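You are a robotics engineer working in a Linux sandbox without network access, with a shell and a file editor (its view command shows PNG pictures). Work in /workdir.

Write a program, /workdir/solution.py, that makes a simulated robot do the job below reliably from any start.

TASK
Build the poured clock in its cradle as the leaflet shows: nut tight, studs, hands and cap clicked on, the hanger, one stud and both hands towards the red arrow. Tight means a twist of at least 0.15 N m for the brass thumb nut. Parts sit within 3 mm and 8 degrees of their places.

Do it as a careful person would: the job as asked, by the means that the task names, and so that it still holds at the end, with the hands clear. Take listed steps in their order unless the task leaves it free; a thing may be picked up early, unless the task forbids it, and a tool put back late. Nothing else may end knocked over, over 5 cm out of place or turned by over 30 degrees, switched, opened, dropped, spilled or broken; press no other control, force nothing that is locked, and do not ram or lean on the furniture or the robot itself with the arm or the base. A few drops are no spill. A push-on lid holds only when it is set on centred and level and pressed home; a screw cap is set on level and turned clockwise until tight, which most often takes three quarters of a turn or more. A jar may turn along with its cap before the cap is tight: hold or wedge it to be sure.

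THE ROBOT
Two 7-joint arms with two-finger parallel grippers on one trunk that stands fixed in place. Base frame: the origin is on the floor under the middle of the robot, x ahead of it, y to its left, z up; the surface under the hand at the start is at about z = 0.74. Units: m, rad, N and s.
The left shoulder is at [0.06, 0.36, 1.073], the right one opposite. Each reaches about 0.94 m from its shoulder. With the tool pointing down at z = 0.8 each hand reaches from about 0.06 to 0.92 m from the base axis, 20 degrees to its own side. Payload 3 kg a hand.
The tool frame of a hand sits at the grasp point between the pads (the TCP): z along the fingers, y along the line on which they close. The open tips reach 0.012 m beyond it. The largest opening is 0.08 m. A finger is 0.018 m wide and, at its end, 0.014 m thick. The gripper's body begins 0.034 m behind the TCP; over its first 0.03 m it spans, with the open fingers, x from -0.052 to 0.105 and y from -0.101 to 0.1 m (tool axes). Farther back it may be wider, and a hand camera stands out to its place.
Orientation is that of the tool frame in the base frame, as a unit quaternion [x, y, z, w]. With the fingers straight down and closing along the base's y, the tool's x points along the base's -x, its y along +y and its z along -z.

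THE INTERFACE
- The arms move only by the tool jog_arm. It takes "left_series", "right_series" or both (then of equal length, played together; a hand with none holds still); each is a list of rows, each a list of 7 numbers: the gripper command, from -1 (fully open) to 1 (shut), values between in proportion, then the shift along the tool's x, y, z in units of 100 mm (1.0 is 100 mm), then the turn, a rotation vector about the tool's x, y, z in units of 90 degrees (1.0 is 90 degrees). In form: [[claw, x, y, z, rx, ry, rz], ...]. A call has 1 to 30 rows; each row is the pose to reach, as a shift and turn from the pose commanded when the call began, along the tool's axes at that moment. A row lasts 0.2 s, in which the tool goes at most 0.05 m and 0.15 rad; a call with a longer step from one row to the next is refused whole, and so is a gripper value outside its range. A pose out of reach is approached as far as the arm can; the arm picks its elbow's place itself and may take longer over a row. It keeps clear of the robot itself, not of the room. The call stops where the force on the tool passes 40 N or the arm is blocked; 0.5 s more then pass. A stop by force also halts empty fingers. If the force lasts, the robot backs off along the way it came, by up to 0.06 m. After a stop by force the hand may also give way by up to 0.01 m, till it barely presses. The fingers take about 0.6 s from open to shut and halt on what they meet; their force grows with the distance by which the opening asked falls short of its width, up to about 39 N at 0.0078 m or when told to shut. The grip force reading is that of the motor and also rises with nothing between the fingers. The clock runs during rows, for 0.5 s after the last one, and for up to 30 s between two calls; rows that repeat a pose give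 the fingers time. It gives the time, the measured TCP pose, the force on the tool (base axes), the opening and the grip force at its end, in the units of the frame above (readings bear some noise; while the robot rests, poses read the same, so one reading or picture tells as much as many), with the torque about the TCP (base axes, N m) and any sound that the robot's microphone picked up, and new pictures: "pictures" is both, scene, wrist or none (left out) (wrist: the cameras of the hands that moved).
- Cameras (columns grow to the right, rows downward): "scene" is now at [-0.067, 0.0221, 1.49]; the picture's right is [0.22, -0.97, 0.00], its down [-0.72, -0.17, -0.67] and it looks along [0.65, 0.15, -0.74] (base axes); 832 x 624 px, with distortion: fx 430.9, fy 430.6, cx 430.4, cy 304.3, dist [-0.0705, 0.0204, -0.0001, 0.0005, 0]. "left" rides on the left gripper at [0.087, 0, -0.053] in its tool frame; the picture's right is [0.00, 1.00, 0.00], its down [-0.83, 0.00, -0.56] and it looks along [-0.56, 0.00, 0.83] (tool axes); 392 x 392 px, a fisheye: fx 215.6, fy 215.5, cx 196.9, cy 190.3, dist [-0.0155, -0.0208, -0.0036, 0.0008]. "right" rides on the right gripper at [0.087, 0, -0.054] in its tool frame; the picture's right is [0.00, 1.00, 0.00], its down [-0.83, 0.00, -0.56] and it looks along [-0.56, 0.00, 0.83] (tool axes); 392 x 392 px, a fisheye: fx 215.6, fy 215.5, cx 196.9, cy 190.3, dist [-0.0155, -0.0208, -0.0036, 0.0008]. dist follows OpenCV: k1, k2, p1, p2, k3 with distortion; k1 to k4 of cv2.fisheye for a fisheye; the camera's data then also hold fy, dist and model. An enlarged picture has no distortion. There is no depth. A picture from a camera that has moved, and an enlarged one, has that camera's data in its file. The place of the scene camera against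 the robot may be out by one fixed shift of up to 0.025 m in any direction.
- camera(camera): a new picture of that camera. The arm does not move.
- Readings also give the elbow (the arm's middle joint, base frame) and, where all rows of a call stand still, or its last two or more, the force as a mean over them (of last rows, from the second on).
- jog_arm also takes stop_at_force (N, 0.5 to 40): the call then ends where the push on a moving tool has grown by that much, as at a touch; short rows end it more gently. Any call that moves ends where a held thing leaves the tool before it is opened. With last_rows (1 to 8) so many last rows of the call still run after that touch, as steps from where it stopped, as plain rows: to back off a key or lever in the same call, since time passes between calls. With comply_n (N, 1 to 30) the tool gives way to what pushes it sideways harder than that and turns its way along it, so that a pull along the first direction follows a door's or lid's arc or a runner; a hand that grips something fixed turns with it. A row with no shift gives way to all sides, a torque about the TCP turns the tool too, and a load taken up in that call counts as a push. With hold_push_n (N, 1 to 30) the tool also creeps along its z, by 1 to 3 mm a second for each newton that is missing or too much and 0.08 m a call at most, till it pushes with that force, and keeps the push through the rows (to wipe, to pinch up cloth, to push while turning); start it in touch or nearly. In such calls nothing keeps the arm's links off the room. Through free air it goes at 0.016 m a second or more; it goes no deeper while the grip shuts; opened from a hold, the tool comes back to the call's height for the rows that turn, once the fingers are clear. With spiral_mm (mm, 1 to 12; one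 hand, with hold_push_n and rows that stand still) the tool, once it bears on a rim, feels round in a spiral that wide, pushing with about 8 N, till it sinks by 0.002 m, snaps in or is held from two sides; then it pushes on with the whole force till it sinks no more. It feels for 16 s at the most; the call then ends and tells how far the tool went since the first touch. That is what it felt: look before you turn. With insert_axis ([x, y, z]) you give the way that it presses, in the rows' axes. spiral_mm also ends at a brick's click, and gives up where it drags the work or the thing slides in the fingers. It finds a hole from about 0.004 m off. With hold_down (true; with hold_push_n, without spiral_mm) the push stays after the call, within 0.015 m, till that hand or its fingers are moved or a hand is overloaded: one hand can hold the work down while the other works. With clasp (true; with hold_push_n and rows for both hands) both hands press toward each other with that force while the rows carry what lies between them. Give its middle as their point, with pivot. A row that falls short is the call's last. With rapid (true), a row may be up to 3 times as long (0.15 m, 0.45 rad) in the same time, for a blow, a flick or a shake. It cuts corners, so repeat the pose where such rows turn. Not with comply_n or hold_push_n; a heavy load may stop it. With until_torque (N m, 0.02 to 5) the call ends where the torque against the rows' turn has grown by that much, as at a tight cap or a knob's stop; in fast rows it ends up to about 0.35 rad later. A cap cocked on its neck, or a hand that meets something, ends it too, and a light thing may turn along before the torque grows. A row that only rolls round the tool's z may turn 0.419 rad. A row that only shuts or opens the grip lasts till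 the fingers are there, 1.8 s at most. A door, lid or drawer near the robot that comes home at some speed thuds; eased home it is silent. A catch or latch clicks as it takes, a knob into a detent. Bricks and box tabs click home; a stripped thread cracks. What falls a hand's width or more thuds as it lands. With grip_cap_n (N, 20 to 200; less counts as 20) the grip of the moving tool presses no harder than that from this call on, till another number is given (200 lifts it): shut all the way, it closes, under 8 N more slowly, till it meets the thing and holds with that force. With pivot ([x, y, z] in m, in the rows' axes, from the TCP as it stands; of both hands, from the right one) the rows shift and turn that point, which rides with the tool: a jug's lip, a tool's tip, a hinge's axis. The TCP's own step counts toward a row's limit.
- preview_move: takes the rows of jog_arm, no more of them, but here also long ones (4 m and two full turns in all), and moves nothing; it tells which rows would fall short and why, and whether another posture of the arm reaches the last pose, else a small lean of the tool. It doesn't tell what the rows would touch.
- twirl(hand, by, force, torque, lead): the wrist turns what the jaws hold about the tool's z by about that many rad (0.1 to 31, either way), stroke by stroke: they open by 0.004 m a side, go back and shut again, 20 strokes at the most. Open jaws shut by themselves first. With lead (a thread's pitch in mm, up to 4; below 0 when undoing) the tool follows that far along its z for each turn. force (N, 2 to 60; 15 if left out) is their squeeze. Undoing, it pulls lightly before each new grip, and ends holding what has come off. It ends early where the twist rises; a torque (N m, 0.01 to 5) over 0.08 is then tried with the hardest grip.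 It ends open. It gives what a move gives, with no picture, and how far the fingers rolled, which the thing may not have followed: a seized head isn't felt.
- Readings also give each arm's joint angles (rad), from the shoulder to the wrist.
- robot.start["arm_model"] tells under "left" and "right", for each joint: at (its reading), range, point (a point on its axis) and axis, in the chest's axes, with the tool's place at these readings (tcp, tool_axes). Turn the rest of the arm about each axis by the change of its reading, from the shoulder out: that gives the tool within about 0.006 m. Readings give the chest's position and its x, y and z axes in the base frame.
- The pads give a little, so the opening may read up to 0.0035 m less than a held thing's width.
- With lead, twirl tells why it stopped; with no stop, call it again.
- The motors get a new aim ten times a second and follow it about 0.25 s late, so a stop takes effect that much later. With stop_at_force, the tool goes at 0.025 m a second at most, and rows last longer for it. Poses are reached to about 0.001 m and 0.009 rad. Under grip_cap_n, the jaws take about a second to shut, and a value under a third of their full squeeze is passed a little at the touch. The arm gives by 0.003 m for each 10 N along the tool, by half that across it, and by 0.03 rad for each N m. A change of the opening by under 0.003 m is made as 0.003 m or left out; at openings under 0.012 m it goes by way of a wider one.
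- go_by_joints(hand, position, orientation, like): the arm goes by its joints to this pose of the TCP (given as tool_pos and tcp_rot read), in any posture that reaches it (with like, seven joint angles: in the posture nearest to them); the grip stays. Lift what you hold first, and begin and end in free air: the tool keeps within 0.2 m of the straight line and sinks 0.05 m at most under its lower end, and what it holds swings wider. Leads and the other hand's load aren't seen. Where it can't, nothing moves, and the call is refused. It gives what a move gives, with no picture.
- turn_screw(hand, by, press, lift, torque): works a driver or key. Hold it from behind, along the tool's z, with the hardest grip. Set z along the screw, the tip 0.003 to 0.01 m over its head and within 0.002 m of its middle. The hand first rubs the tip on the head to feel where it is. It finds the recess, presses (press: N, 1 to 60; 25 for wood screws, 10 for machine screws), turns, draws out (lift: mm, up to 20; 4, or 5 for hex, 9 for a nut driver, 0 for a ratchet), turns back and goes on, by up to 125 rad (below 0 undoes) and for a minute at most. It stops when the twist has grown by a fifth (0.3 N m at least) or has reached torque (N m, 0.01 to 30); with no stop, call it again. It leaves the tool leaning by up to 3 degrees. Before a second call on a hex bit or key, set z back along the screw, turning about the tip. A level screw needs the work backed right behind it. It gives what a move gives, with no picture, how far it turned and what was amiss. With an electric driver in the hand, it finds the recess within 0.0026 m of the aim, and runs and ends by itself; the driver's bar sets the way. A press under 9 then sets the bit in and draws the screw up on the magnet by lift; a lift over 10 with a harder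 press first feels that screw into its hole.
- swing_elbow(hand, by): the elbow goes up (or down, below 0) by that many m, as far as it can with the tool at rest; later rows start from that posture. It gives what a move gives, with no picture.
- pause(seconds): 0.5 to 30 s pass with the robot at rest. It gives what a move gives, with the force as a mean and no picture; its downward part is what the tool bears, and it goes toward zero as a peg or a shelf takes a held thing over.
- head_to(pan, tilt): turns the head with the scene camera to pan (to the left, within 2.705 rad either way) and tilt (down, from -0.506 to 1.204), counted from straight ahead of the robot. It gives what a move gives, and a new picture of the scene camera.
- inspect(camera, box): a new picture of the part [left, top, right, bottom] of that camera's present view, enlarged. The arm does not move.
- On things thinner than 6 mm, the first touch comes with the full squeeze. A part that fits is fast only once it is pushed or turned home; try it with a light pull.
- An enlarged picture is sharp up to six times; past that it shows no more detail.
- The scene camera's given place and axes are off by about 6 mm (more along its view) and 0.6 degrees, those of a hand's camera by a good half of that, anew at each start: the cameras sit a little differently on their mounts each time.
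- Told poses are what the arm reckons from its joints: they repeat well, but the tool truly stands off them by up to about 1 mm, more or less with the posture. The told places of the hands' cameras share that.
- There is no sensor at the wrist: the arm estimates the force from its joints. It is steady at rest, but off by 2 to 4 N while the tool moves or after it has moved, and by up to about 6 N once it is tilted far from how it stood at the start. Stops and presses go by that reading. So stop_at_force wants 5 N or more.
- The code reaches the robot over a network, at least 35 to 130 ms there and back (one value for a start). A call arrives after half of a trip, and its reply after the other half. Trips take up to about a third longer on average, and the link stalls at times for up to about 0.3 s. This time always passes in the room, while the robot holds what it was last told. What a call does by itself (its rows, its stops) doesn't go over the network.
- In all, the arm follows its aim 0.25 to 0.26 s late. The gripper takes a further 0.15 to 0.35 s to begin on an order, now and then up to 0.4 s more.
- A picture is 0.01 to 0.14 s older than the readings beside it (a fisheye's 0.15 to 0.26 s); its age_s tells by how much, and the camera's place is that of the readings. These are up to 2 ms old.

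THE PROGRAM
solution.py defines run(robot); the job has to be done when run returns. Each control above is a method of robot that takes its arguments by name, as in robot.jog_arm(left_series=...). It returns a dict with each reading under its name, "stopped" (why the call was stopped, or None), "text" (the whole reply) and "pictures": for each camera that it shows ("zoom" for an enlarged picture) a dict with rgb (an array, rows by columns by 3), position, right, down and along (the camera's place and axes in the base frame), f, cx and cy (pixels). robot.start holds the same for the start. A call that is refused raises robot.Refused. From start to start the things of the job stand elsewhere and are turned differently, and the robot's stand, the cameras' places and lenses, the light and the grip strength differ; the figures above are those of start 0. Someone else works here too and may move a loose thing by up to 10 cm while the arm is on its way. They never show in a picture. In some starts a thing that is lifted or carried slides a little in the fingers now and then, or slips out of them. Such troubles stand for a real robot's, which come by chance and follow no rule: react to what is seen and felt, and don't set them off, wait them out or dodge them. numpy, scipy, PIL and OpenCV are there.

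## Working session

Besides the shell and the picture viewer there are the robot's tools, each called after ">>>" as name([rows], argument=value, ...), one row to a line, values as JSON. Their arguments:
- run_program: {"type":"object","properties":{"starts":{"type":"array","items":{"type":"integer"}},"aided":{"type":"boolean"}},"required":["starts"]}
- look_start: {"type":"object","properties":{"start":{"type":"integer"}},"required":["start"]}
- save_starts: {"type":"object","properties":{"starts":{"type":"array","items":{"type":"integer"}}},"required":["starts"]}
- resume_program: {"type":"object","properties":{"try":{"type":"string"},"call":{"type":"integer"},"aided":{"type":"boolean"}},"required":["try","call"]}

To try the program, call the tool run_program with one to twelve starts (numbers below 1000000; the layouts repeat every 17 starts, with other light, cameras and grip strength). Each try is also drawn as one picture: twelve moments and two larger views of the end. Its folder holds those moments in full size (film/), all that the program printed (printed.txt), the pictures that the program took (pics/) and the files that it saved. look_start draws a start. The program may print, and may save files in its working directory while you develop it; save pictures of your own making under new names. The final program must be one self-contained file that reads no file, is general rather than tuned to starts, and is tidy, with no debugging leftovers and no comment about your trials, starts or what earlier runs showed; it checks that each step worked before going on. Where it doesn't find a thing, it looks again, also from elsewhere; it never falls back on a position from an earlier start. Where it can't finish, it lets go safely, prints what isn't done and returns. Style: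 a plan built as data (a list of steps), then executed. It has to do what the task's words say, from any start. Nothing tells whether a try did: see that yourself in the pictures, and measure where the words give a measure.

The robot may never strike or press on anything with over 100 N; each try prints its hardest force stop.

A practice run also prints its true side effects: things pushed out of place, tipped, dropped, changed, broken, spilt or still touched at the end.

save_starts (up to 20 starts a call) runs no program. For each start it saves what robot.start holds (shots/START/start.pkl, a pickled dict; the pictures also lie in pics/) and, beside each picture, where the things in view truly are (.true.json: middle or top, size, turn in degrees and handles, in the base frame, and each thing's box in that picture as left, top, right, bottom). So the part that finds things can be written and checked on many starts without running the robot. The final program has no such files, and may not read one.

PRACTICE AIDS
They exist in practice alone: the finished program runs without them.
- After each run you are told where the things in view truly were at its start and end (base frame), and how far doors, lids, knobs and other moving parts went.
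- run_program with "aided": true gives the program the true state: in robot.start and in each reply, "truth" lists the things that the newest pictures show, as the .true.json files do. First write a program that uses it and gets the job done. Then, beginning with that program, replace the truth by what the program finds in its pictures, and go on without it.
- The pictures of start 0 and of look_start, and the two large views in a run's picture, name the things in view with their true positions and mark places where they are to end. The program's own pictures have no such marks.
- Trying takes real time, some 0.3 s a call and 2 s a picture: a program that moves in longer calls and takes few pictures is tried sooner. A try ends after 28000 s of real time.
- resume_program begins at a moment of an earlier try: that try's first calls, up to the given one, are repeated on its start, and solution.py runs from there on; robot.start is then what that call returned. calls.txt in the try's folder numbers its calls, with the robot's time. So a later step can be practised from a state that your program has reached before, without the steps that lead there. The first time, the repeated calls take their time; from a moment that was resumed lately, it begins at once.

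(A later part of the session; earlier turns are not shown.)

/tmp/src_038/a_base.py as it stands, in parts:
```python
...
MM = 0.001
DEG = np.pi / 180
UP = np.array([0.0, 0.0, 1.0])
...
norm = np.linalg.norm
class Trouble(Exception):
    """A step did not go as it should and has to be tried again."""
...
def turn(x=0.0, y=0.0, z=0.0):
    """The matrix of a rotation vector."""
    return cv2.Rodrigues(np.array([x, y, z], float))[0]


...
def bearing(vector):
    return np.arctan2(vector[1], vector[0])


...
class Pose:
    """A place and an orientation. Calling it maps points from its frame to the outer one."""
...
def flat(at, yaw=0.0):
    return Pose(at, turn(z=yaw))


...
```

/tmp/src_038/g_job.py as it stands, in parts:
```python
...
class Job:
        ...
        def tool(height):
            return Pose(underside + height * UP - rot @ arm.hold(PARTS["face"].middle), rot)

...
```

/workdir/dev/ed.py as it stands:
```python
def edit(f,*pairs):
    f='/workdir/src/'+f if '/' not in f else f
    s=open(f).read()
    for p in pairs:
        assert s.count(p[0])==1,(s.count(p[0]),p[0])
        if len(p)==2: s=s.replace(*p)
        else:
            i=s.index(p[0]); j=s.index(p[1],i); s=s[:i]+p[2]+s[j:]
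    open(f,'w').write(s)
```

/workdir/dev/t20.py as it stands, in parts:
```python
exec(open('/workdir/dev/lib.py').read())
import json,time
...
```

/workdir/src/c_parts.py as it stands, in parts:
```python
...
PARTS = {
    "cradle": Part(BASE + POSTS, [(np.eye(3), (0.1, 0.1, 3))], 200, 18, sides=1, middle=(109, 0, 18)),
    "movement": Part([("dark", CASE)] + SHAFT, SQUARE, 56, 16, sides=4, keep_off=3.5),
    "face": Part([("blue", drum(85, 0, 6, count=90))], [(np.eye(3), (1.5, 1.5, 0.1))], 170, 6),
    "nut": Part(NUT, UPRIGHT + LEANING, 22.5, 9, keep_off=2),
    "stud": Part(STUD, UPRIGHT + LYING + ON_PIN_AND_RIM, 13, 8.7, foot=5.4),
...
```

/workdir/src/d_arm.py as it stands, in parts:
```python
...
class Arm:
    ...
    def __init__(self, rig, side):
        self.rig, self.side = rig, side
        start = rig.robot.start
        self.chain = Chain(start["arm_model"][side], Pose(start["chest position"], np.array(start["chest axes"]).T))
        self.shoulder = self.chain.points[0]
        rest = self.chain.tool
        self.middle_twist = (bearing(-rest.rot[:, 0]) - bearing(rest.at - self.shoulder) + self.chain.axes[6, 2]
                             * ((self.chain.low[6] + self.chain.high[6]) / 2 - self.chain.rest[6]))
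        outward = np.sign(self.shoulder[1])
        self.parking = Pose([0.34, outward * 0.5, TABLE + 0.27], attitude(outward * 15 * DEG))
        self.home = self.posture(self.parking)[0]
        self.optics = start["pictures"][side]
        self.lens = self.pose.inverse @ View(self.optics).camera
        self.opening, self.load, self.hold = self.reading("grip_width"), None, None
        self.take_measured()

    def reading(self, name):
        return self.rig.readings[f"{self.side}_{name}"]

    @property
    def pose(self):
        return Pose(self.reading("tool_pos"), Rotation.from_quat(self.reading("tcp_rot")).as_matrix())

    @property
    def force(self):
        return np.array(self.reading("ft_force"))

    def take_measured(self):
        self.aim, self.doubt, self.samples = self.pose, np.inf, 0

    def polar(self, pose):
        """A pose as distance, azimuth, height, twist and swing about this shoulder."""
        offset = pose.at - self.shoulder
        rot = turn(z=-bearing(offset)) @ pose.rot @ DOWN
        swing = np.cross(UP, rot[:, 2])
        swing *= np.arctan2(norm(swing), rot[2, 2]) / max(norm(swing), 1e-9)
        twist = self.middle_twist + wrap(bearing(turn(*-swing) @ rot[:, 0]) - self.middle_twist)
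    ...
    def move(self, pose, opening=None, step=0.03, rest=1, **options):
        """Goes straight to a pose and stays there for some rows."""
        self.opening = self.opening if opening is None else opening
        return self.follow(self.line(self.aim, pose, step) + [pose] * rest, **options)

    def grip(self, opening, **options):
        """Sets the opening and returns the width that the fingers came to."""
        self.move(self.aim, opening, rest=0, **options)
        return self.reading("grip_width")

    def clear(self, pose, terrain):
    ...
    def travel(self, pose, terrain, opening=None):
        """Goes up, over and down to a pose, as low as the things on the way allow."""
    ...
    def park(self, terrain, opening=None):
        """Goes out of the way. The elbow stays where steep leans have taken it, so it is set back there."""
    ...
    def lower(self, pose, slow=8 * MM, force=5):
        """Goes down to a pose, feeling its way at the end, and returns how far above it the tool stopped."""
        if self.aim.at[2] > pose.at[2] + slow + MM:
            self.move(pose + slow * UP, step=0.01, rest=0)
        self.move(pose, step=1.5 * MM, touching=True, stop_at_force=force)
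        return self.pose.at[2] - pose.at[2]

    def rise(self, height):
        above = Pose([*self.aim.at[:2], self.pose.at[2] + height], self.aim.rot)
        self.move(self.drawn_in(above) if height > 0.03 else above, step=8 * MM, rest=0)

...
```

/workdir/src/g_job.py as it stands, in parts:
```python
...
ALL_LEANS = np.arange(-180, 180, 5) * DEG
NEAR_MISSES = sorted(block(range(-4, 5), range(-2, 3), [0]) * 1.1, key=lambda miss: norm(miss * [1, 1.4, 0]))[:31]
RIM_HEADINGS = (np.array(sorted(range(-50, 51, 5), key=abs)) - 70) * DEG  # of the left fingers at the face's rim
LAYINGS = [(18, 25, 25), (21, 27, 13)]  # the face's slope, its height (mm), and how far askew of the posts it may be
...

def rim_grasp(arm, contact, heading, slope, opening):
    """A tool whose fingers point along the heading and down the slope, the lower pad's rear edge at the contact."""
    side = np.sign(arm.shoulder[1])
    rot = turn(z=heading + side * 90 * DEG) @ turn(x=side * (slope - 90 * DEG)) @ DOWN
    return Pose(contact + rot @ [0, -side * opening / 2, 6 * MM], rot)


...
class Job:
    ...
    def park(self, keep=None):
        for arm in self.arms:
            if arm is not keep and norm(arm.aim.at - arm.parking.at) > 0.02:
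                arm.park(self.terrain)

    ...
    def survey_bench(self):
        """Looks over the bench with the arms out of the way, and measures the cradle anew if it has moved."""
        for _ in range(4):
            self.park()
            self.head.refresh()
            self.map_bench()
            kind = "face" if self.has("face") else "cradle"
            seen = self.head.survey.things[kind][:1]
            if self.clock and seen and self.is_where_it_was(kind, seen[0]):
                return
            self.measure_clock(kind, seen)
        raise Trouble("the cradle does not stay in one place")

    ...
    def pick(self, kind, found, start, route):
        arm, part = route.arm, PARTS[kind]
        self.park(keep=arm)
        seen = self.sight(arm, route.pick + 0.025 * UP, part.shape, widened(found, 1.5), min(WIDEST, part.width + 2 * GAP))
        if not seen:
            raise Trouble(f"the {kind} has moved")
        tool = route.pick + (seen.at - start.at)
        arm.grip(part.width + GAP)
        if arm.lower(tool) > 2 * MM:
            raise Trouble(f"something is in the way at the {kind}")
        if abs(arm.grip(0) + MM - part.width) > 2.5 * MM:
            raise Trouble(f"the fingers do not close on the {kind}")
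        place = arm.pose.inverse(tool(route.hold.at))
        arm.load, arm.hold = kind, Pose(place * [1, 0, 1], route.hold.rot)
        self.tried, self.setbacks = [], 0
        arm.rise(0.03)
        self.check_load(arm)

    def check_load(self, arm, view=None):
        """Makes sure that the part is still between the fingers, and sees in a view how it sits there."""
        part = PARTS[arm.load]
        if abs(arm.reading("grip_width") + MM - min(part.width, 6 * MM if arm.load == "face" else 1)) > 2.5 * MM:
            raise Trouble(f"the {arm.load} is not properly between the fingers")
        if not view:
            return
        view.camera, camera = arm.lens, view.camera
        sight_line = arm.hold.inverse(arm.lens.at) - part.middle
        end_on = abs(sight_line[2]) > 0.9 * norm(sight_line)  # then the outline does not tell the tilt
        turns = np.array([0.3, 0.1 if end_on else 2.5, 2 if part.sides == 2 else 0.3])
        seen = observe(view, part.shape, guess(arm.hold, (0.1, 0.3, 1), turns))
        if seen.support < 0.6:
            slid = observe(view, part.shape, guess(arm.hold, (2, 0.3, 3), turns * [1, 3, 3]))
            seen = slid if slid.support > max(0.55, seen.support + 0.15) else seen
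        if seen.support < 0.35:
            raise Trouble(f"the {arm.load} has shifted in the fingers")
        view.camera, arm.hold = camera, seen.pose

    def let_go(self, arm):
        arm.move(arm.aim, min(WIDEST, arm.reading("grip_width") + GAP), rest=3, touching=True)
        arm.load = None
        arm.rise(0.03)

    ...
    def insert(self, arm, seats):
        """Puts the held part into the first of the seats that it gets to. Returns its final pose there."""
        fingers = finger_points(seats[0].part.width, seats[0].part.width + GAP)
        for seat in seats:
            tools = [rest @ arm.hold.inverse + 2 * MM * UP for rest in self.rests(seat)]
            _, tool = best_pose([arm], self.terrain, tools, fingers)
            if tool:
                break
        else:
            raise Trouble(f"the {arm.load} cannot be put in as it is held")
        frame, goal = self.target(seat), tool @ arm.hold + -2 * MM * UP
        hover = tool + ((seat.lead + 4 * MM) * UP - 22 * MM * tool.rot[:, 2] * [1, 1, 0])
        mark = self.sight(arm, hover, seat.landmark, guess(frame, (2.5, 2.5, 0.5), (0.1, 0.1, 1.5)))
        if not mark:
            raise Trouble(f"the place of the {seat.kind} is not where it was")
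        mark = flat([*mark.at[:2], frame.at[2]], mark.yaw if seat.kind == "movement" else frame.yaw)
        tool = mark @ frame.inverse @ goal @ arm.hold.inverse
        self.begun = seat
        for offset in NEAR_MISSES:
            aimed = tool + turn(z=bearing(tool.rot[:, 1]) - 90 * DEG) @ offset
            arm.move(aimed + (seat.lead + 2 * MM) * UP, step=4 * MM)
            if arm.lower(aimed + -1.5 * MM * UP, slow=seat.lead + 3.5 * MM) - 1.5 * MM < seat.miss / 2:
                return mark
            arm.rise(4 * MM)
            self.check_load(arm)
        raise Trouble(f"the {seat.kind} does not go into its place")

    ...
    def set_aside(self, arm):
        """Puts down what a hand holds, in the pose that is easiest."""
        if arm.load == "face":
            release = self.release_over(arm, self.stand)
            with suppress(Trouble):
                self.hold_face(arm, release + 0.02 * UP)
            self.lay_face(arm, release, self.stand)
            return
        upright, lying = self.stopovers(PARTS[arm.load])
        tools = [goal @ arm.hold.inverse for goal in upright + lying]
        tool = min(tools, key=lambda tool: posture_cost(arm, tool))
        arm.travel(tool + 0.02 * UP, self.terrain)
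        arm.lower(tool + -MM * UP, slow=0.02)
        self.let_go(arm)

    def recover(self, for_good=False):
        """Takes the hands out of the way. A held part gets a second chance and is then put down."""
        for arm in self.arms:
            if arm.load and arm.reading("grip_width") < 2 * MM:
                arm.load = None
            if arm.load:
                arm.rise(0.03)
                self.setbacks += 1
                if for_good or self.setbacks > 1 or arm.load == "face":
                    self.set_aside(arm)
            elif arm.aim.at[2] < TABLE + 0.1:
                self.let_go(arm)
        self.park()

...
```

```bash
cd /workdir; sed -n '/=== step 1 /,$p' runs/040_start6/log.txt | sed 's/  */ /g; s/ || .*//' | cut -c1-175 | head -60
```

```text
=== step 1 at call 17 real 31s: movement into the nest, hanger to the arrow
 survey cra:[702 -72] mov:[537 279] fac:[698 330] nut:[391 -247] stu:[775 -419],[730 -201],[743 -284],[831 -360] yel:[619 -235] whi:[621 -296] cap:[717 -281]
20 44s travel<examine l [590.8 239.9 862.1] hd -10 ln 0 rl -0 F[-1. -0. 0.] w80.0 J[ 0.3 0.3 -0.1 2.2 0.1 0.6 0. ] e1.35
22 46s travel<examine l [542.8 308.5 831.7] hd -10 ln 0 rl -0 F[-2. -0. 1.] w80.0 J[ 0.3 0.3 -0.1 2.4 0.1 0.4 -0.1] e1.36
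 obs4 identify<measure s0.92 [540.8 283.2 748.8] yaw 76.2 tilt 0.8 d[ 3.3 4.1 -0.2]
 route 0.4s left cost 0.92 mid [0. 0. 8.2] pick [540.7 283. 765.6] hd -14 ln 0 rl 1 place [700.6 -70.7 787.9] hd -90 ln 0 rl 0
24 48s travel<sight l [542.8 308.5 831.8] hd -10 ln 0 rl -0 F[-2. -0. 1.] w80.0 J[ 0.3 0.3 -0.1 2.4 0.1 0.4 -0.1] e1.36
25 53s travel<sight l [540.7 283.5 803.2] hd 66 ln -0 rl 1 F[-1. -0. 2.] w76.0 J[ 0.6 0.4 -0.4 2.4 0.3 0.4 1.1] e1.34
 obs6 sight<pick s0.85 [540.8 282.6 748.4] yaw -103.9 tilt 0.8 d[ 0. -0.7 -0.3]
27 57s travel<sight l [540.4 283. 790.6] hd -14 ln -0 rl 1 F[-3. -0. -1.] w76.0 J[ 0.3 0.4 -0.1 2.4 0.1 0.3 -0.1] e1.33
 obs7 sight<pick s0.85 [541. 282.9 748.6] yaw -103.9 tilt 0.6 d[0.2 0.3 0.2]
29 58s grip<pick l [540.4 283. 790.7] hd -14 ln -0 rl 1 F[-3. -0. -1.] w66.0 
30 59s lower<pick l [541.1 283.1 772.9] hd -14 ln -0 rl 1 F[-1. -2. 2.] w66.0 
31 61s lower<pick l [541.4 282.8 765.3] hd -14 ln -0 rl 1 F[-2. -0. 3.] w66.0 
32 63s grip<pick l [541.4 282.5 765.4] hd -14 ln -0 rl 1 F[-1. -0. 4.] w55.3 
33 65s rise<pick l [541.2 282.8 795.1] hd -14 ln -0 rl 1 F[-2. -1. 1.] w45.2 stopped in row 4 (left hand): the held thing left the tool; 
 !! stopped in row 4 (left hand): the held thing left the tool; the commanded pose is now the measured one
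>>> movement into the nest, hanger to the arrow: the left arm was stopped: stopped in row 4 (left hand): the held thing left the tool; the commanded pose is now the measured o
34 66s rise<recover l [541.1 283.5 824.9] hd -14 ln -0 rl 1 F[-2. -2. 0.] w3.5 
35 72s travel<park l [ 339.7 499.4 1010.3] hd 15 ln -0 rl 0 F[-2. -1. 1.] w3.5 J[-0.2 -0.7 -0.3 2.9 -0.2 1. -0. ] e1.36
 survey cra:[702 -72] fac:[701 332] nut:[390 -247] stu:[730 -202],[775 -420],[831 -362],[743 -285] yel:[619 -236] whi:[620 -296] cap:[716 -282]
38 80s travel<sight l [688.9 120.7 857.6] hd -5 ln -0 rl 0 F[-2. 0. 1.] w3.5 J[ 0.4 0.6 -0. 1.7 0. 0.8 0.3] e1.28
39 83s travel<sight l [703.4 -68.2 821.1] hd -10 ln -0 rl 0 F[-0. 7. 9.] w3.7 J[ 0.6 1. 0. 1.1 -0. 1. 0.4] e1.16
>>> movement into the nest, hanger to the arrow: the left arm fell short
40 84s rise<recover l [701.5 -70.2 845.6] hd -10 ln 0 rl -0 F[-1. 1. -1.] w3.5 
41 88s travel<set_aside l [462.3 -1.7 785.2] hd -45 ln -0 rl 0 F[-3. 2. 20.] w3.5 J[ 0.6 0.5 0.1 2.2 -0.2 0.4 0.1] e1.31
>>> movement into the nest, hanger to the arrow: the left arm fell short
42 89s rise<recover l [460.5 -0.9 806.2] hd -45 ln 0 rl 0 F[-2. -0. -0.] w3.2 
43 92s travel<set_aside l [461.7 -1.5 784.2] hd -45 ln -1 rl -0 F[-5. 0. 18.] w3.7 J[ 0.6 0.5 0.1 2.2 -0.2 0.4 0.1] e1.31
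>>> movement into the nest, hanger to the arrow: the left arm fell short
44 93s rise<recover l [460.6 -0.3 806.4] hd -45 ln -0 rl -0 F[-2. -1. 1.] w3.7 
45 95s travel<set_aside l [461.5 -1.1 782.8] hd -45 ln -0 rl 0 F[-4. 2. 15.] w3.7 J[ 0.6 0.5 0.1 2.2 -0.2 0.4 0.1] e1.31
>>> movement into the nest, hanger to the arrow: the left arm fell short
46 96s rise<recover l [460.3 -0.3 807.3] hd -45 ln 0 rl 0 F[-0. -0. 0.] w3.7 
47 99s travel<set_aside l [462.4 -1.8 782.8] hd -45 ln -0 rl -0 F[-1. -0. 13.] w3.7 J[ 0.6 0.5 0.1 2.2 -0.2 0.4 0.1] e1.31
>>> movement into the nest, hanger to the arrow: the left arm fell short
48 100s rise<recover l [460.5 -0.3 806.7] hd -45 ln -0 rl -0 F[-0. -1. -2.] w3.7 
49 102s travel<set_aside l [460.6 -0.7 782.8] hd -45 ln 0 rl 0 F[-1. -0. 3.] w3.7 stopped in row 5 (left hand): the force on the tool passed i J[ 0.6 0.5 0.1 2.2 -0.2 0.4 0.1]
>>> movement into the nest, hanger to the arrow: the left arm was stopped: stopped in row 5 (left hand): the force on the tool passed its limit at 40 N (the readings are from 
>>> Not done: movement into the nest, hanger to the arrow; face over the shaft; nut tight, a stud hole to the arrow; first stud clicked in; second stud clicked in; third stud 
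50 103s rise<recover l [461.2 0.1 813. ] hd -45 ln 0 rl 0 F[-3. -1. -1.] w3.7 
51 105s travel<set_aside l [461.2 -1.8 782.9] hd -45 ln -0 rl 0 F[-3. -1. 16.] w3.7 J[ 0.6 0.5 0.1 2.2 -0.2 0.4 0.1] e1.31
=== end at call 51 real 112s
```

```bash
cd /workdir; W=200 X="insert<seat" dev/lg 040_start9 1 1 | sed 's/lower<insert //; s/ hd.*F/ F/' | cut -c1-150 | awk '/TOUCH/{printf "%s ", $4" "$5" "$6; next}{print}'
```

```text
=== step 1 at call 16 real 30s: movement into the nest, hanger to the arrow
 survey cra:[712 -56] mov:[538 179] fac:[727 266] nut:[527 -255] stu:[685 -358],[733 -371],[745 -222],[677 -324] yel:[605 -297] whi:[603 -359] cap:[74
 obs4 ident s0.87 [531.6 173.5 749.1] y7.5 t0.1 d[-6.2 -5.7 9.1] || movement[530, 182, 773]y97t0 face[728, 262, 782]y1t0
 route 0.4s right cost 0.83 mid [0,0,8.2] pick [531.5 173.6 765.2] hd 8 ln 0 rl 0 place [710.7 -58.5 787.4] hd 76 ln 0 rl 0
 obs6 sight<pick s0.87 [531.3 172.6 749.1] y97.2 t0.1 d[0.3 0.9 0,] || movement[530, 182, 773]y97t0 face[728, 262, 782]y1t0
 obs7 sight<pick s0.91 [531.2 173.6 748.8] y97.1 t0.1 d[0.1 1,0.2] || movement[530, 182, 773]y97t0 face[728, 262, 782]y1t0
32 71s lower<pick r [531.2 173.3 773.4] F[-1,-1,0] w66.0 
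33 73s lower<pick r [531.3 173.7 765.1] F[0,1,0] w66.0 
 obs8 load<sight s0.89 [0,0.1 16.4] y90.0 t179.2 d[0,0.1 0.2]
 obs9 sight<insert s0.87 [712.8 -58.4 770.6] y166.3 t0.0 d[2.1 0,0.6] || cradle[697, -54, 763]y167t0 movement[706, -67, 823]y-114t0
 obs10 load<sight s0.85 [0,0.2 16.6] y90.1 t179.4 d[0,0.1 0.2]
 obs11 sight<insert s0.87 [712.1 -58.7 770.3] y166.3 t0.0 d[0.7 0.2 0.3] || cradle[697, -54, 763]y167t0 movement[702, -56, 810]y166t0
[713,-58.8 793.3] F[0,0,1] [712.3 -59.8 793.5] [712.6 -57.6 792.8] [713.6 -58.9 793.2] [711.7 -58.9 793.5] [713.7 -60.7 793.5] [711,-59.3 793.2] F[1,-1,0] [714.6 -57.8 793.2] [711.5 -57.4 793.4] [712.2 -60.4 793.3] [713.3 -56.4 793,] [713,-61.2 793.4] F[1,0,0] [710.9 -60.3 793.3] [713.9 -57,793.4] F[0,0,1] [711.8 -56,793.5] F[-1,-1,2] [715.2 -59.5 793.2] [710.2 -58.4 793.2] [714.1 -60.2 793.3] [710.3 -59.5 793.4] [714.9 -58.2 793.4] [710.3 -56.7 793.6] [712.1 -62.1 793,] [713.5 -55.1 792.9] [713.1 -62.1 793.1] [709.7 -61.9 793.5] [714.5 -55.4 793.3] [712.5 -55.3 792.8] [714.4 -61,793.4] F[0,-1,1] [710.2 -60.6 793.4] [715.9 -57.3 793.1] [711.3 -55.7 793.2] >>> movement into the nest, hanger to the arrow: the movement does not go into its place
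 survey cra:[712 -57] fac:[726 264] nut:[528 -254] stu:[685 -356],[677 -322],[745 -221],[732 -369] yel:[605 -296] whi:[604 -357] cap:[740 -337]
 obs12 load<sight s0.89 [0,0.2 16.5] y90.1 t178.9 d[0,0,0.1]
 obs13 sight<insert s0.88 [712.5 -58.4 770.6] y166.2 t0.0 d[1.8 0.1 0.6] || cradle[697, -54, 763]y167t0 movement[708, -67, 822]y-114t0
 obs14 load<sight s0.85 [0,0.2 16.7] y90.1 t179.0 d[0,0,0.1]
 obs15 sight<insert s0.88 [711.9 -58.5 770.4] y166.2 t0.0 d[0.6 0.1 0.2] || cradle[697, -54, 763]y167t0 movement[702, -56, 811]y166t0
[712.6 -59,792.6] F[0,-2,1] [712,-59.7 793.4] F[0,-1,1] [713.1 -57.2 792.9] [714,-58.3 793.1] F[2,0,0] 157 248s r [711.5 -58.1 786.5] F[0,2,1] w55.2 
 obs16 ident s0.72 [710.3 -59.2 770.6] y-104.4 t0.6 d[0.4 0.8 0.6] || cradle[697, -54, 763]y167t0 movement[703, -56, 794]y166t0
=== step 2 at call 164 real 310s: face over the shaft
```

```bash
cd /workdir; cat > /tmp/e6.py <<'E'
import sys; sys.path.insert(0,'/workdir/dev')
from ed import edit
edit('d_arm.py',
('''                self.take_measured()
                if not touching:
''','''                self.take_measured()
                if self.load and "left the tool" in reply["stopped"]:
                    kind, self.load = self.load, None
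                    raise Trouble(f"the {kind} has slipped out of the fingers")
                if not touching:
'''),
('''    def take_measured(self):''','''    @property
    def is_parked(self):
        return norm(self.aim.at - self.parking.at) < 0.02

    def grips(self, kind):
        """Tells whether the fingers stand as they do with such a part between them."""
        part = PARTS[kind]
        return abs(self.reading("grip_width") + MM - (part.height if kind == "face" else part.width)) < 2.5 * MM

    def take_measured(self):'''))
edit('g_job.py',
('''norm(arm.aim.at - arm.parking.at) > 0.02''','''not arm.is_parked'''),
('''        if abs(arm.grip(0) + MM - part.width) > 2.5 * MM:
''','''        arm.grip(0)
        if not arm.grips(kind):
'''),
('''        if abs(arm.reading("grip_width") + MM - min(part.width, 6 * MM if arm.load == "face" else 1)) > 2.5 * MM:
''','''        if not arm.grips(arm.load):
'''),
('''NEAR_MISSES = sorted''','''RIM_HEADINGS = ''',''),
('''def rim_grasp(''','''def near_misses(twists=(0,)):
    """Small shifts and turns with which to feel for a hole, the likeliest first."""
    grid = sorted(product(range(-4, 5), range(-2, 3), twists), key=lambda miss: norm(np.multiply(miss, (1, 1.4, 1.3))))
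    return [flat((1.1 * MM * x, 1.1 * MM * y, 0), 0.7 * DEG * twist) for x, y, twist in grid[:31 * len(twists)]]


def rim_grasp('''),
('''        for offset in NEAR_MISSES:
            aimed = tool + turn(z=bearing(tool.rot[:, 1]) - 90 * DEG) @ offset
''','''        for miss in near_misses((0, 1, -1) if seat.kind == "movement" else (0,)):
            aimed = Pose(tool.at + turn(z=bearing(tool.rot[:, 1]) - 90 * DEG) @ miss.at, miss.rot @ tool.rot)
'''),
('''        for offset in NEAR_MISSES:
            goal = release @ Pose(-arm.hold(PARTS["face"].middle)) + 2 * offset
''','''        for miss in near_misses()[:15]:
            goal = release @ Pose(-arm.hold(PARTS["face"].middle)) + 2 * miss.at
'''),
('''        arm.travel(tool + 0.02 * UP, self.terrain)
        arm.lower(tool + -MM * UP, slow=0.02)
''','''        arm.travel(tool + 0.05 * UP, self.terrain)
        arm.lower(tool + -MM * UP, slow=0.05)
'''),
('''            if arm.load and arm.reading("grip_width") < 2 * MM:''','''        self.park()

    def carry_out''','''            if arm.load and arm.reading("grip_width") > MM:
                arm.rise(0.03)
                self.setbacks += 1
                if for_good or self.setbacks > 1 or arm.load == "face" or not arm.grips(arm.load):
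                    self.set_aside(arm)
            elif arm.load or not arm.is_parked:
                self.let_go(arm)
'''))
edit('d_arm.py',('''        """Sets the opening and returns the width that the fingers came to."""
        self.move(self.aim, opening, rest=0, **options)
        return self.reading("grip_width")
''','''        self.move(self.aim, opening, rest=0, **options)
'''))
E
python3 /tmp/e6.py; grep -n "grip(" src/*.py; dev/mk 10 7
```

```text
src/d_arm.py:191:    def grip(self, opening, **options):
src/g_job.py:321:        arm.grip(part.width + GAP)
src/g_job.py:324:        arm.grip(0)
src/g_job.py:456:        arm.grip(0, touching=True)
src/g_job.py:645:                arm.grip(opening)
```

>>> run_program(starts=[6,11,12,13], aided=true)

```text
start 6: the program ran to its end; ended at 1241 s after 540 calls; force stops 0; side effects: none; picture: runs/041_start6/film.png
truly, at the start (base frame, m): clock cradle middle [0.686, -0.07, 0.763], turned 90.0 degrees; black clock movement middle [0.539, 0.274, 0.773], turned 166.0 degrees; poured clock face middle [0.7, 0.333, 0.782], turned -100.0 degrees; brass thumb nut middle [0.395, -0.247, 0.744], turned -66.0 degrees; brass hour stud middle [0.785, -0.42, 0.747], turned -42.0 degrees; short yellow hand middle [0.64, -0.235, 0.759], turned -90.0 degrees; long white hand middle [0.649, -0.295, 0.759], turned -90.0 degrees; clock hand board middle [0.678, -0.3, 0.749], turned -90.0 degrees; clock face board middle [0.651, 0.342, 0.759], turned -100.0 degrees
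truly, at the end (base frame, m): clock cradle middle [0.686, -0.069, 0.763], turned 90.0 degrees; black clock movement middle [0.691, -0.069, 0.794], turned 90.0 degrees; poured clock face middle [0.699, -0.07, 0.789], turned -88.0 degrees; brass thumb nut middle [0.7, -0.069, 0.796], turned 174.0 degrees; brass hour stud middle [0.628, -0.072, 0.794], turned -126.0 degrees; brass hour stud middle [0.77, -0.067, 0.794], turned 156.0 degrees; brass hour stud middle [0.702, -0.141, 0.794], turned 91.0 degrees; brass hour stud middle [0.697, 0.001, 0.794], turned -101.0 degrees; short yellow hand middle [0.682, -0.069, 0.805], turned 90.0 degrees; long white hand middle [0.673, -0.069, 0.811], turned 91.0 degrees; red centre cap middle [0.7, -0.069, 0.818], turned 16.0 degrees; clock face board middle [0.651, 0.343, 0.759], turned -100.0 degrees
nut tight, a stud hole to the arrow: the nut has slipped out of the fingers
fourth stud clicked in: the stud is not in its place
The clock is built.

start 11: the program ran to its end; ended at 1395 s after 593 calls; force stops 2, the hardest at 43 N; side effects: none; picture: runs/041_start11/film.png
truly, at the start (base frame, m): clock cradle middle [0.649, 0.102, 0.763], turned -85.0 degrees; black clock movement middle [0.545, 0.289, 0.773], turned -170.0 degrees; poured clock face middle [0.709, 0.389, 0.782], turned -84.0 degrees; brass thumb nut middle [0.524, -0.13, 0.749], turned 75.0 degrees; brass hour stud middle [0.71, -0.155, 0.756], turned 13.0 degrees; brass hour stud middle [0.822, -0.264, 0.756], turned -55.0 degrees; brass hour stud middle [0.679, -0.396, 0.746], turned -4.0 degrees; brass hour stud middle [0.705, -0.298, 0.756], turned -17.0 degrees; short yellow hand middle [0.64, -0.185, 0.759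], turned -90.0 degrees; long white hand middle [0.649, -0.245, 0.759], turned -90.0 degrees; red centre cap middle [0.787, -0.351, 0.753], turned 172.0 degrees; clock hand board middle [0.678, -0.25, 0.749], turned -90.0 degrees; clock face board middle [0.659, 0.384, 0.759], turned -84.0 degrees; clock leaflet middle [0.942, 0.06, 0.873], turned -90.0 degrees
truly, at the end (base frame, m): clock cradle middle [0.651, 0.103, 0.763], turned -85.0 degrees; black clock movement middle [0.644, 0.101, 0.794], turned -85.0 degrees; poured clock face middle [0.635, 0.101, 0.789], turned -82.0 degrees; brass thumb nut middle [0.635, 0.101, 0.796], turned -69.0 degrees; brass hour stud middle [0.705, 0.111, 0.794], turned 36.0 degrees; brass hour stud middle [0.565, 0.092, 0.794], turned -10.0 degrees; brass hour stud middle [0.626, 0.172, 0.794], turned -143.0 degrees; brass hour stud middle [0.644, 0.031, 0.794], turned 20.0 degrees; short yellow hand middle [0.653, 0.102, 0.805], turned -85.0 degrees; long white hand middle [0.662, 0.102, 0.811], turned -87.0 degrees; red centre cap middle [0.635, 0.101, 0.818], turned 118.0 degrees; clock face board middle [0.659, 0.384, 0.759], turned -84.0 degrees
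nut tight, a stud hole to the arrow: the nut is not where it was seen
nut tight, a stud hole to the arrow: the face has turned away from the arrow
fourth stud clicked in: the stud does not click
The clock is built.

start 12: the program ran to its end; ended at 1115 s after 528 calls; force stops 3, the hardest at 44 N; side effects: none; picture: runs/041_start12/film.png
truly, at the start (base frame, m): clock cradle middle [0.728, 0.0, 0.763], turned -90.0 degrees; black clock movement middle [0.472, 0.232, 0.768], turned 122.0 degrees; poured clock face middle [0.727, 0.294, 0.782], turned -102.0 degrees; brass thumb nut middle [0.548, -0.191, 0.744], turned -34.0 degrees; short yellow hand middle [0.69, -0.235, 0.759], turned -90.0 degrees; long white hand middle [0.699, -0.295, 0.759], turned -90.0 degrees; clock hand board middle [0.728, -0.3, 0.749], turned -90.0 degrees; clock face board middle [0.679, 0.304, 0.759], turned -102.0 degrees
truly, at the end (base frame, m): clock cradle middle [0.728, 0.0, 0.763], turned -90.0 degrees; black clock movement middle [0.722, 0.001, 0.794], turned -90.0 degrees; poured clock face middle [0.712, 0.001, 0.789], turned -89.0 degrees; brass thumb nut middle [0.713, 0.001, 0.796], turned -40.0 degrees; brass hour stud middle [0.711, 0.072, 0.794], turned -39.0 degrees; brass hour stud middle [0.713, -0.07, 0.794], turned -13.0 degrees; brass hour stud middle [0.641, 0.0, 0.794], turned -166.0 degrees; brass hour stud middle [0.783, 0.002, 0.794], turned 167.0 degrees; short yellow hand middle [0.731, 0.001, 0.805], turned -90.0 degrees; long white hand middle [0.74, 0.001, 0.811], turned -89.0 degrees; red centre cap middle [0.713, 0.001, 0.818], turned -47.0 degrees
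first stud clicked in: the stud does not click
The clock is built.

start 13: the program ran to its end; ended at 1143 s after 530 calls; force stops 0; side effects: none; picture: runs/041_start13/film.png
truly, at the start (base frame, m): clock cradle middle [0.693, 0.08, 0.763], turned -154.0 degrees; black clock movement middle [0.523, 0.412, 0.773], turned 82.0 degrees; poured clock face middle [0.709, 0.368, 0.782], turned -97.0 degrees; brass thumb nut middle [0.514, -0.317, 0.744], turned -164.0 degrees; brass hour stud middle [0.767, -0.166, 0.756], turned 10.0 degrees; brass hour stud middle [0.719, -0.337, 0.756], turned 12.0 degrees; brass hour stud middle [0.691, -0.216, 0.756], turned -100.0 degrees; brass hour stud middle [0.682, -0.279, 0.756], turned -177.0 degrees; short yellow hand middle [0.64, -0.185, 0.759], turned -90.0 degrees; long white hand middle [0.649, -0.245, 0.759], turned -90.0 degrees; clock face board middle [0.66, 0.374, 0.759], turned -97.0 degrees; clock hand board middle [0.678, -0.25, 0.749], turned -90.0 degrees; clock leaflet middle [0.943, 0.05, 0.873], turned -90.0 degrees
truly, at the end (base frame, m): clock cradle middle [0.693, 0.08, 0.763], turned -154.0 degrees; black clock movement middle [0.69, 0.087, 0.794], turned -154.0 degrees; poured clock face middle [0.687, 0.095, 0.789], turned -63.0 degrees; brass thumb nut middle [0.686, 0.095, 0.796], turned -140.0 degrees; brass hour stud middle [0.654, 0.158, 0.794], turned 62.0 degrees; brass hour stud middle [0.624, 0.062, 0.794], turned 72.0 degrees; brass hour stud middle [0.75, 0.128, 0.794], turned -147.0 degrees; brass hour stud middle [0.72, 0.032, 0.794], turned 150.0 degrees; short yellow hand middle [0.694, 0.078, 0.805], turned -155.0 degrees; long white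 hand middle [0.698, 0.07, 0.811], turned -154.0 degrees; red centre cap middle [0.686, 0.095, 0.818], turned 113.0 degrees; clock face board middle [0.66, 0.374, 0.759], turned -97.0 degrees
third stud clicked in: the stud has slipped out of the fingers
fourth stud clicked in: the stud has slipped out of the fingers
The clock is built.
```

```bash
cd /workdir; grep -n "skew\|screw<\|>>>\|=== step [34]\|locate" runs/041_start11/log.txt | sed 's/  */ /g; s/ || .*//; s/screw<fit_nut//; s/stopped in.*torque asked for/TORQUE/' | cut -c1-150 | head -50; grep -h "skew" runs/0{39,40,41}_start*/log.txt | wc -l; for r in runs/0{38,39,40,41}_start*; do echo $(basename $r) $(grep "skew " $r/log.txt | grep -v obs | awk '{print $2}'); done
```

```text
73:=== step 3 at call 75 real 145s: nut tight, a stud hole to the arrow
81:>>> nut tight, a stud hole to the arrow: the nut is not where it was seen
110:112 246s  r [634.7 100.2 811.2] hd 33 ln -1 rl -0 F[1. 0. 2.] w34.8 rolled 6.301 M[0.17, 0.22, -0.01]
112:114 277s  r [633.9 100.3 805.9] hd 33 ln 0 rl -0 F[1. 1. 2.] w34.8 rolled 6.301 M[-0.02, 0.33, 0.03]
114:116 306s  r [634.6 99.9 806.2] hd 31 ln -0 rl -1 F[-0. 2. 1.] w34.8 rolled 6.301 M[-0.03, 0.27, 0.05]
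116:118 336s  r [634.9 99.6 806.5] hd 30 ln -0 rl -1 F[1. 2. 1.] w34.8 rolled 6.301 M[-0.03, 0.29, 0.05]
122: obs32 read_skew<_ s0.92 [635.1 99.5 786.2] yaw 4.9 tilt 0.0 d[ 0.6 -0.5 -0.6]
123: skew -2.0 (clock yaw 4.9)
133: obs34 read_skew<_ s0.92 [635.3 99.5 786.1] yaw 4.9 tilt 0.0 d[ 0.8 -0.6 -0.7]
134: skew 3.0 (clock yaw 4.9)
137: obs36 locate_nut<screw s0.76 [634.9 98.6 742.6] yaw 4.9 tilt 0.0 d[ 0.3 -1.5 -0.2]
142:145 406s  r [634.9 99.4 806.5] hd 37 ln -0 rl -1 F[0. 0. 0.] w34.8 rolled 6.301 M[0.09, 0.19, 0.09]
144:147 437s  r [634.5 99.9 807.2] hd 36 ln 1 rl -0 F[-0. 0. 2.] w34.4 rolled 6.301 M[0.23, 0.13, 0.06]
146:149 453s  r [634.3 98.8 806.8] hd 63 ln -0 rl -0 F[0. 1. 2.] w34.4 the twist at the wrist rose to the torque asked for rolled 0.489 M[-0.03, 0.19,
148:151 467s  r [634.6 98.5 807.2] hd 55 ln 0 rl -0 F[1. 0. 1.] w34.4 the twist at the wrist rose to the torque asked for rolled 0.035 M[0.32, 0.23, -
154: obs38 locate_nut<fit_nut s0.78 [635.5 98.5 741. ] yaw 4.9 tilt 0.0 d[ 1. -1.6 -1.7]
157: obs40 read_skew<_ s0.93 [637.2 99.5 786.2] yaw 4.9 tilt 0.0 d[ 2.7 -0.6 -0.5]
158: skew 5.5 (clock yaw 4.9)
159:>>> nut tight, a stud hole to the arrow: the face has turned away from the arrow
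171: obs44 locate_nut<screw s0.80 [636.2 100.6 741.4] yaw 4.9 tilt 0.0 d[ 1.7 0.5 -1.3]
176:182 564s  l [635.3 100.1 808.5] hd -24 ln -0 rl -1 F[-1. 0. -0.] w34.4 rolled -6.301 M[-0.04, -0.14, 0.05]
182: obs46 read_skew<_ s0.94 [636. 101. 786.6] yaw 4.9 tilt 0.0 d[ 1.5 0.9 -0.1]
183: skew 5.5 (clock yaw 4.9)
193: obs48 read_skew<_ s0.94 [636.5 101.2 786.6] yaw 4.9 tilt 0.0 d[ 2. 1.1 -0.1]
194: skew -0.5 (clock yaw 4.9)
204: obs50 read_skew<_ s0.94 [636.8 101.4 786.9] yaw 4.9 tilt 0.0 d[2.3 1.3 0.1]
205: skew 2.5 (clock yaw 4.9)
208: obs52 locate_nut<screw s0.78 [636.8 101.1 742. ] yaw 4.9 tilt 0.0 d[ 2.3 1.1 -0.7]
213:220 650s  l [636.8 102. 807. ] hd -141 ln 0 rl -1 F[-1. -0. -0.] w34.8 the twist at the wrist rose to the torque asked for rolled 5.533 M[-0.09, -
215:222 664s  l [636.6 101.4 806.6] hd -147 ln -0 rl -0 F[-2. 0. -1.] w34.8 the twist at the wrist rose to the torque asked for rolled 0.035 M[-0.04, 
221: obs54 locate_nut<fit_nut s0.80 [636. 102.3 741.2] yaw 4.9 tilt 0.0 d[ 1.5 2.2 -1.6]
224: obs56 read_skew<_ s0.94 [636. 102.6 786.5] yaw 4.9 tilt 0.0 d[ 1.5 2.5 -0.2]
225: skew 3.0 (clock yaw 4.9)
226:=== step 4 at call 233 real 737s: first stud clicked in
410:>>> fourth stud clicked in: the stud does not click
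596:>>> The clock is built.
96
038_start0 -10.5 7.5 -1.5 2.5 3.5
038_start2 4.0 0.0 3.0
038_start3 -4.0 4.0 0.0 -0.5
038_start8
039_start5 -11.5 -0.5 1.0 1.0
039_start8 -25.0 13.0 -4.0 4.5 -0.0 2.0 1.5
040_start10 -18.0 8.5 1.0 0.5
040_start6
040_start7 -4.5 3.5 1.0 2.5
040_start9 -4.0 2.0 2.0
041_start11 -2.0 3.0 5.5 5.5 -0.5 2.5 3.0
041_start12 -18.0 11.0 -3.5 4.0 0.5 2.5
041_start13 -35.5 18.5 -6.5 5.5 -1.0 2.5 2.0
041_start6 -14.5 9.0 -2.0 3.0 0.5 3.5
```

```bash
cd /workdir; X="insert<seat\|lower<pick\|sight<pick" W=150 dev/lg 041_start12 4 4 | sed 's/ || .*//; s/<click_on//' | tail -42; X="insert<seat\|lower<pick\|sight<pick" W=150 dev/lg 041_start11 7 7 | sed 's/ || .*//; s/<click_on//' | tail -42
```

```text
 obs54 glance s0.79 [784,3.3 792.7] y2.6 t0.0 d[0.7 0.4 0.2]
228 601s lower<press l [736.5 0.8 815.4] hd -88 ln 0 rl 3 F[-2,1,0] w78.7 
229 603s lower<press l [737.1 0.7 812.5] hd -88 ln 0 rl 3 F[-1,1,1] w78.7 TOUCH
230 604s press l [737.6 0.1 811.9] hd -87 ln 0 rl 4 F[-3,1,5] w78.5 
231 605s press l [737.7 0.1 811.4] hd -87 ln 0 rl 4 F[-4,2,8] w78.5 
232 606s press l [738,0.2 810.6] hd -87 ln 0 rl 4 F[-2,1,11] w78.7 
233 607s press l [738,0.4 810.4] hd -87 ln 0 rl 4 F[-4,3,15] w78.5 
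234 608s press l [738,0.4 810.3] hd -87 ln 0 rl 5 F[-6,3,18] w78.5 
235 608s press l [737.8 0.4 810.1] hd -87 ln 0 rl 5 F[-6,4,20] w78.5 
236 610s press l [738,0.4 810.3] hd -87 ln 0 rl 5 F[-9,6,25] w78.5 
237 610s press l [737.9 0.4 810.1] hd -87 ln 0 rl 5 F[-7,6,28] w78.4 
238 612s press l [737.7 0.4 810,] hd -87 ln 0 rl 6 F[-5,4,30] w78.3 
239 612s press l [737.7 0.4 809.9] hd -87 ln 0 rl 6 F[-7,5,35] w78.3 
240 613s press l [737.6 0.4 809.8] hd -87 ln 0 rl 6 F[-6,5,38] w78.3 
241 614s press l [738.7 0.3 810.3] hd -87 ln 0 rl 6 F[-4,2,6] w78.8 stopped in row 2 (left hand): the force on the tool passed i 
 obs55 glance s0.81 [784.6 2.8 792.7] y2.6 t0.0 d[1.2 0.9 0.1]
246 620s lower<press l [737.1 1.1 816.1] hd -87 ln 0 rl 3 F[-1,0,1] w78.7 
247 622s lower<press l [737.4 0.4 812.5] hd -87 ln 0 rl 3 F[-1,1,1] w78.7 TOUCH
248 622s press l [738.4 0.1 811.3] hd -87 ln 0 rl 4 F[-3,2,9] w78.5 
249 623s press l [738.2 0.1 810.8] hd -87 ln 0 rl 5 F[-6,3,18] w78.4 
250 624s press l [738.2 0,810.3] hd -87 ln 0 rl 5 F[-12,6,27] w78.3 
251 625s press l [738,0.1 809.9] hd -87 ln 0 rl 5 F[-12,8,35] w78.3 
252 626s press l [739.2 0,810.3] hd -87 ln 0 rl 6 F[-3,2,4] w78.7 stopped in row 2 (left hand): the force on the tool passed i 
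>>> first stud clicked in: the stud does not click
 survey fac:[720 1] stu:[706 1],[799 -254],[786 -294],[876 -364] yel:[675 -235] whi:[677 -296] cap:[796 -214]
 obs56 ident s0.68 [784.2 2.8 793.6] y2.6 t0.0 d[0.1 0.1 0.4]
 obs58 glance s0.83 [784.6 2.4 792.7] y2.6 t0.0 d[0.4 0.3 0.2]
268 659s lower<press l [737,0.4 816,] hd -87 ln 0 rl 3 F[-1,2,0] w78.7 
269 660s lower<press l [737.3 0.3 812.6] hd -87 ln 0 rl 3 F[0,1,2] w78.7 TOUCH
270 661s press l [737.7 0.1 812.3] hd -87 ln 0 rl 3 F[-2,2,5] w78.5 
271 662s press l [738.1 0,811.8] hd -87 ln 0 rl 3 F[-1,1,7] w78.7 
272 663s press l [738.5 0.1 811.1] hd -87 ln 0 rl 4 F[-3,2,10] w78.5 
273 664s press l [738.5 0.1 811,] hd -87 ln 0 rl 4 F[-6,3,15] w78.4 
274 665s press l [738.5 0,810.8] hd -87 ln 0 rl 4 F[-6,4,18] w78.3 
275 666s press l [738.4 0,810.6] hd -87 ln 0 rl 4 F[-8,5,21] w78.4 
276 667s press l [738.2 0.1 810.6] hd -87 ln 0 rl 5 F[-7,4,26] w78.3 
277 668s press l [738.2 0.2 810.5] hd -87 ln 0 rl 5 F[-10,3,29] w78.3 
278 669s press l [738,0.1 810.3] hd -87 ln 0 rl 5 F[-8,1,31] w78.3 
279 670s press l [737.9 0.1 810.1] hd -87 ln 0 rl 5 F[-9,3,36] w78.3 
280 671s press l [737.6 0.1 809.9] hd -87 ln 0 rl 6 F[-7,3,37] w78.0 
281 672s press l [739.1 0.4 809.6] hd -87 ln 0 rl 5 F[-1,1,4] w78.7 stopped in row 2 (left hand): the force on the tool passed i snap
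=== step 5 at call 282 real 795s: second stud clicked in
 obs91 sight<insert s0.81 [564.9 91.8 791.9] y-172.1 t0.0 d[0.4 0.5 0.6]
378 970s lower<insert r [569,95,806.2] hd 38 ln 1 rl 0 F[0,0,4] w11.5 
 obs92 glance s0.73 [566.3 93.1 793.9] y-172.1 t0.1 d[1.5 1.3 0.5]
387 993s lower<press l [614,99.6 816.6] hd -82 ln 0 rl -3 F[-1,0,-1] w79.5 
388 995s lower<press l [614.1 99.9 812.5] hd -82 ln 0 rl -3 F[-2,1,1] w79.5 TOUCH
389 996s press l [614.4 99.7 812.3] hd -82 ln 0 rl -3 F[-2,1,4] w79.5 
390 997s press l [614.8 99.3 811.7] hd -82 ln 0 rl -3 F[-1,1,9] w79.5 
391 998s press l [615,99.4 811.3] hd -82 ln 0 rl -4 F[-2,2,12] w79.9 
392 999s press l [615.2 99.6 810.9] hd -82 ln 0 rl -4 F[-2,2,16] w79.9 
393 1000s press l [615.3 99.3 810.3] hd -82 ln 0 rl -4 F[-3,2,20] w79.9 
394 1001s press l [615.4 99.4 810,] hd -82 ln 0 rl -4 F[-5,2,25] w79.9 
395 1002s press l [615.4 99.4 809.9] hd -82 ln 0 rl -4 F[-3,2,28] w79.9 
396 1003s press l [615.4 99.4 809.8] hd -82 ln 0 rl -5 F[-4,2,33] w79.9 
397 1004s press l [615.6 99.6 809.4] hd -82 ln 0 rl -5 F[-6,1,38] w79.9 
398 1005s press l [616.5 99.4 810.4] hd -82 ln 0 rl -5 F[0,0,4] w79.5 stopped in row 2 (left hand): the force on the tool passed i 
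 obs93 glance s0.73 [565.4 92.4 794.3] y-172.1 t0.1 d[0.5 0.6 1,]
403 1011s lower<press l [612.3 98.8 816.8] hd -82 ln 0 rl -3 F[-1,1,-2] w79.5 
404 1012s lower<press l [612.3 98.5 812.5] hd -82 ln 0 rl -3 F[-1,0,0] w79.5 TOUCH
405 1013s press l [613.1 98.4 811.6] hd -82 ln 0 rl -3 F[-3,1,11] w79.9 
406 1014s press l [613.4 98.5 810.5] hd -82 ln 0 rl -4 F[-4,0,20] w79.9 
407 1015s press l [613.7 98.5 810,] hd -82 ln 0 rl -4 F[-4,2,32] w79.9 
408 1016s press l [615.1 98.5 810.6] hd -82 ln 0 rl -5 F[-1,1,2] w79.5 stopped in row 2 (left hand): the force on the tool passed i 
>>> fourth stud clicked in: the stud does not click
 survey fac:[642 103] stu:[629 101] yel:[625 -186] whi:[627 -245] cap:[787 -351]
 obs94 ident s0.45 [567.8 91.1 798.6] y-174.0 t90.0 d[3.9 0.8 4.5]
 survey fac:[642 103] stu:[628 100],[561 91] yel:[625 -185] whi:[627 -245] cap:[787 -351]
 obs96 ident s0.74 [564.6 91.3 794.1] y0.0 t0.2 d[3.3 0.4 -3.3]
 route 0.9s right cost 0.22 mid [0,0,8.9] pick [564.6 91.2 807.3] hd 45 ln 0 rl 0 place [563.9 90.3 807.3] hd 38 ln 0 rl 0
 obs100 load<sight s0.87 [0,0.3 12.8] y180.0 t179.8 d[0.1 0.3 0.2]
 obs101 sight<insert s0.81 [565.1 90.6 792.3] y-172.1 t0.0 d[1.2 0.3 0.4]
 obs102 load<sight s0.79 [0.2 0.3 12.7] y180.0 t178.2 d[0.2 0.1 0.1]
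 obs103 sight<insert s0.82 [564.7 91.2 791.9] y-172.1 t0.0 d[0.4 0.6 0.5]
448 1104s lower<insert r [565.1 91.7 806.2] hd 38 ln 2 rl 0 F[1,1,2] w11.5 
 obs104 glance s0.72 [566.2 92.4 794.1] y-172.1 t0.1 d[1.6 1.1 0.8]
457 1127s lower<press l [612.6 99,816,] hd -82 ln 0 rl -3 F[-2,0,0] w79.5 
458 1129s lower<press l [613.8 98.4 812.3] hd -82 ln 0 rl -3 F[-1,1,3] w79.5 
459 1130s press l [614.2 98.4 811.9] hd -82 ln 0 rl -3 F[-2,2,8] w79.5 
460 1131s press l [614.5 98.4 811.3] hd -82 ln 0 rl -3 F[-3,1,12] w79.9 
461 1132s press l [614.7 98.4 810.9] hd -82 ln 0 rl -4 F[-3,1,15] w79.9 
462 1133s press l [614.5 98.4 810.4] hd -82 ln 0 rl -4 F[-2,1,19] w79.9 
463 1134s press l [614.3 98.8 809.8] hd -82 ln 0 rl -4 F[-4,2,22] w79.9 snap
=== step 8 at call 464 real 1158s: yellow hand clicked on, to the arrow
```

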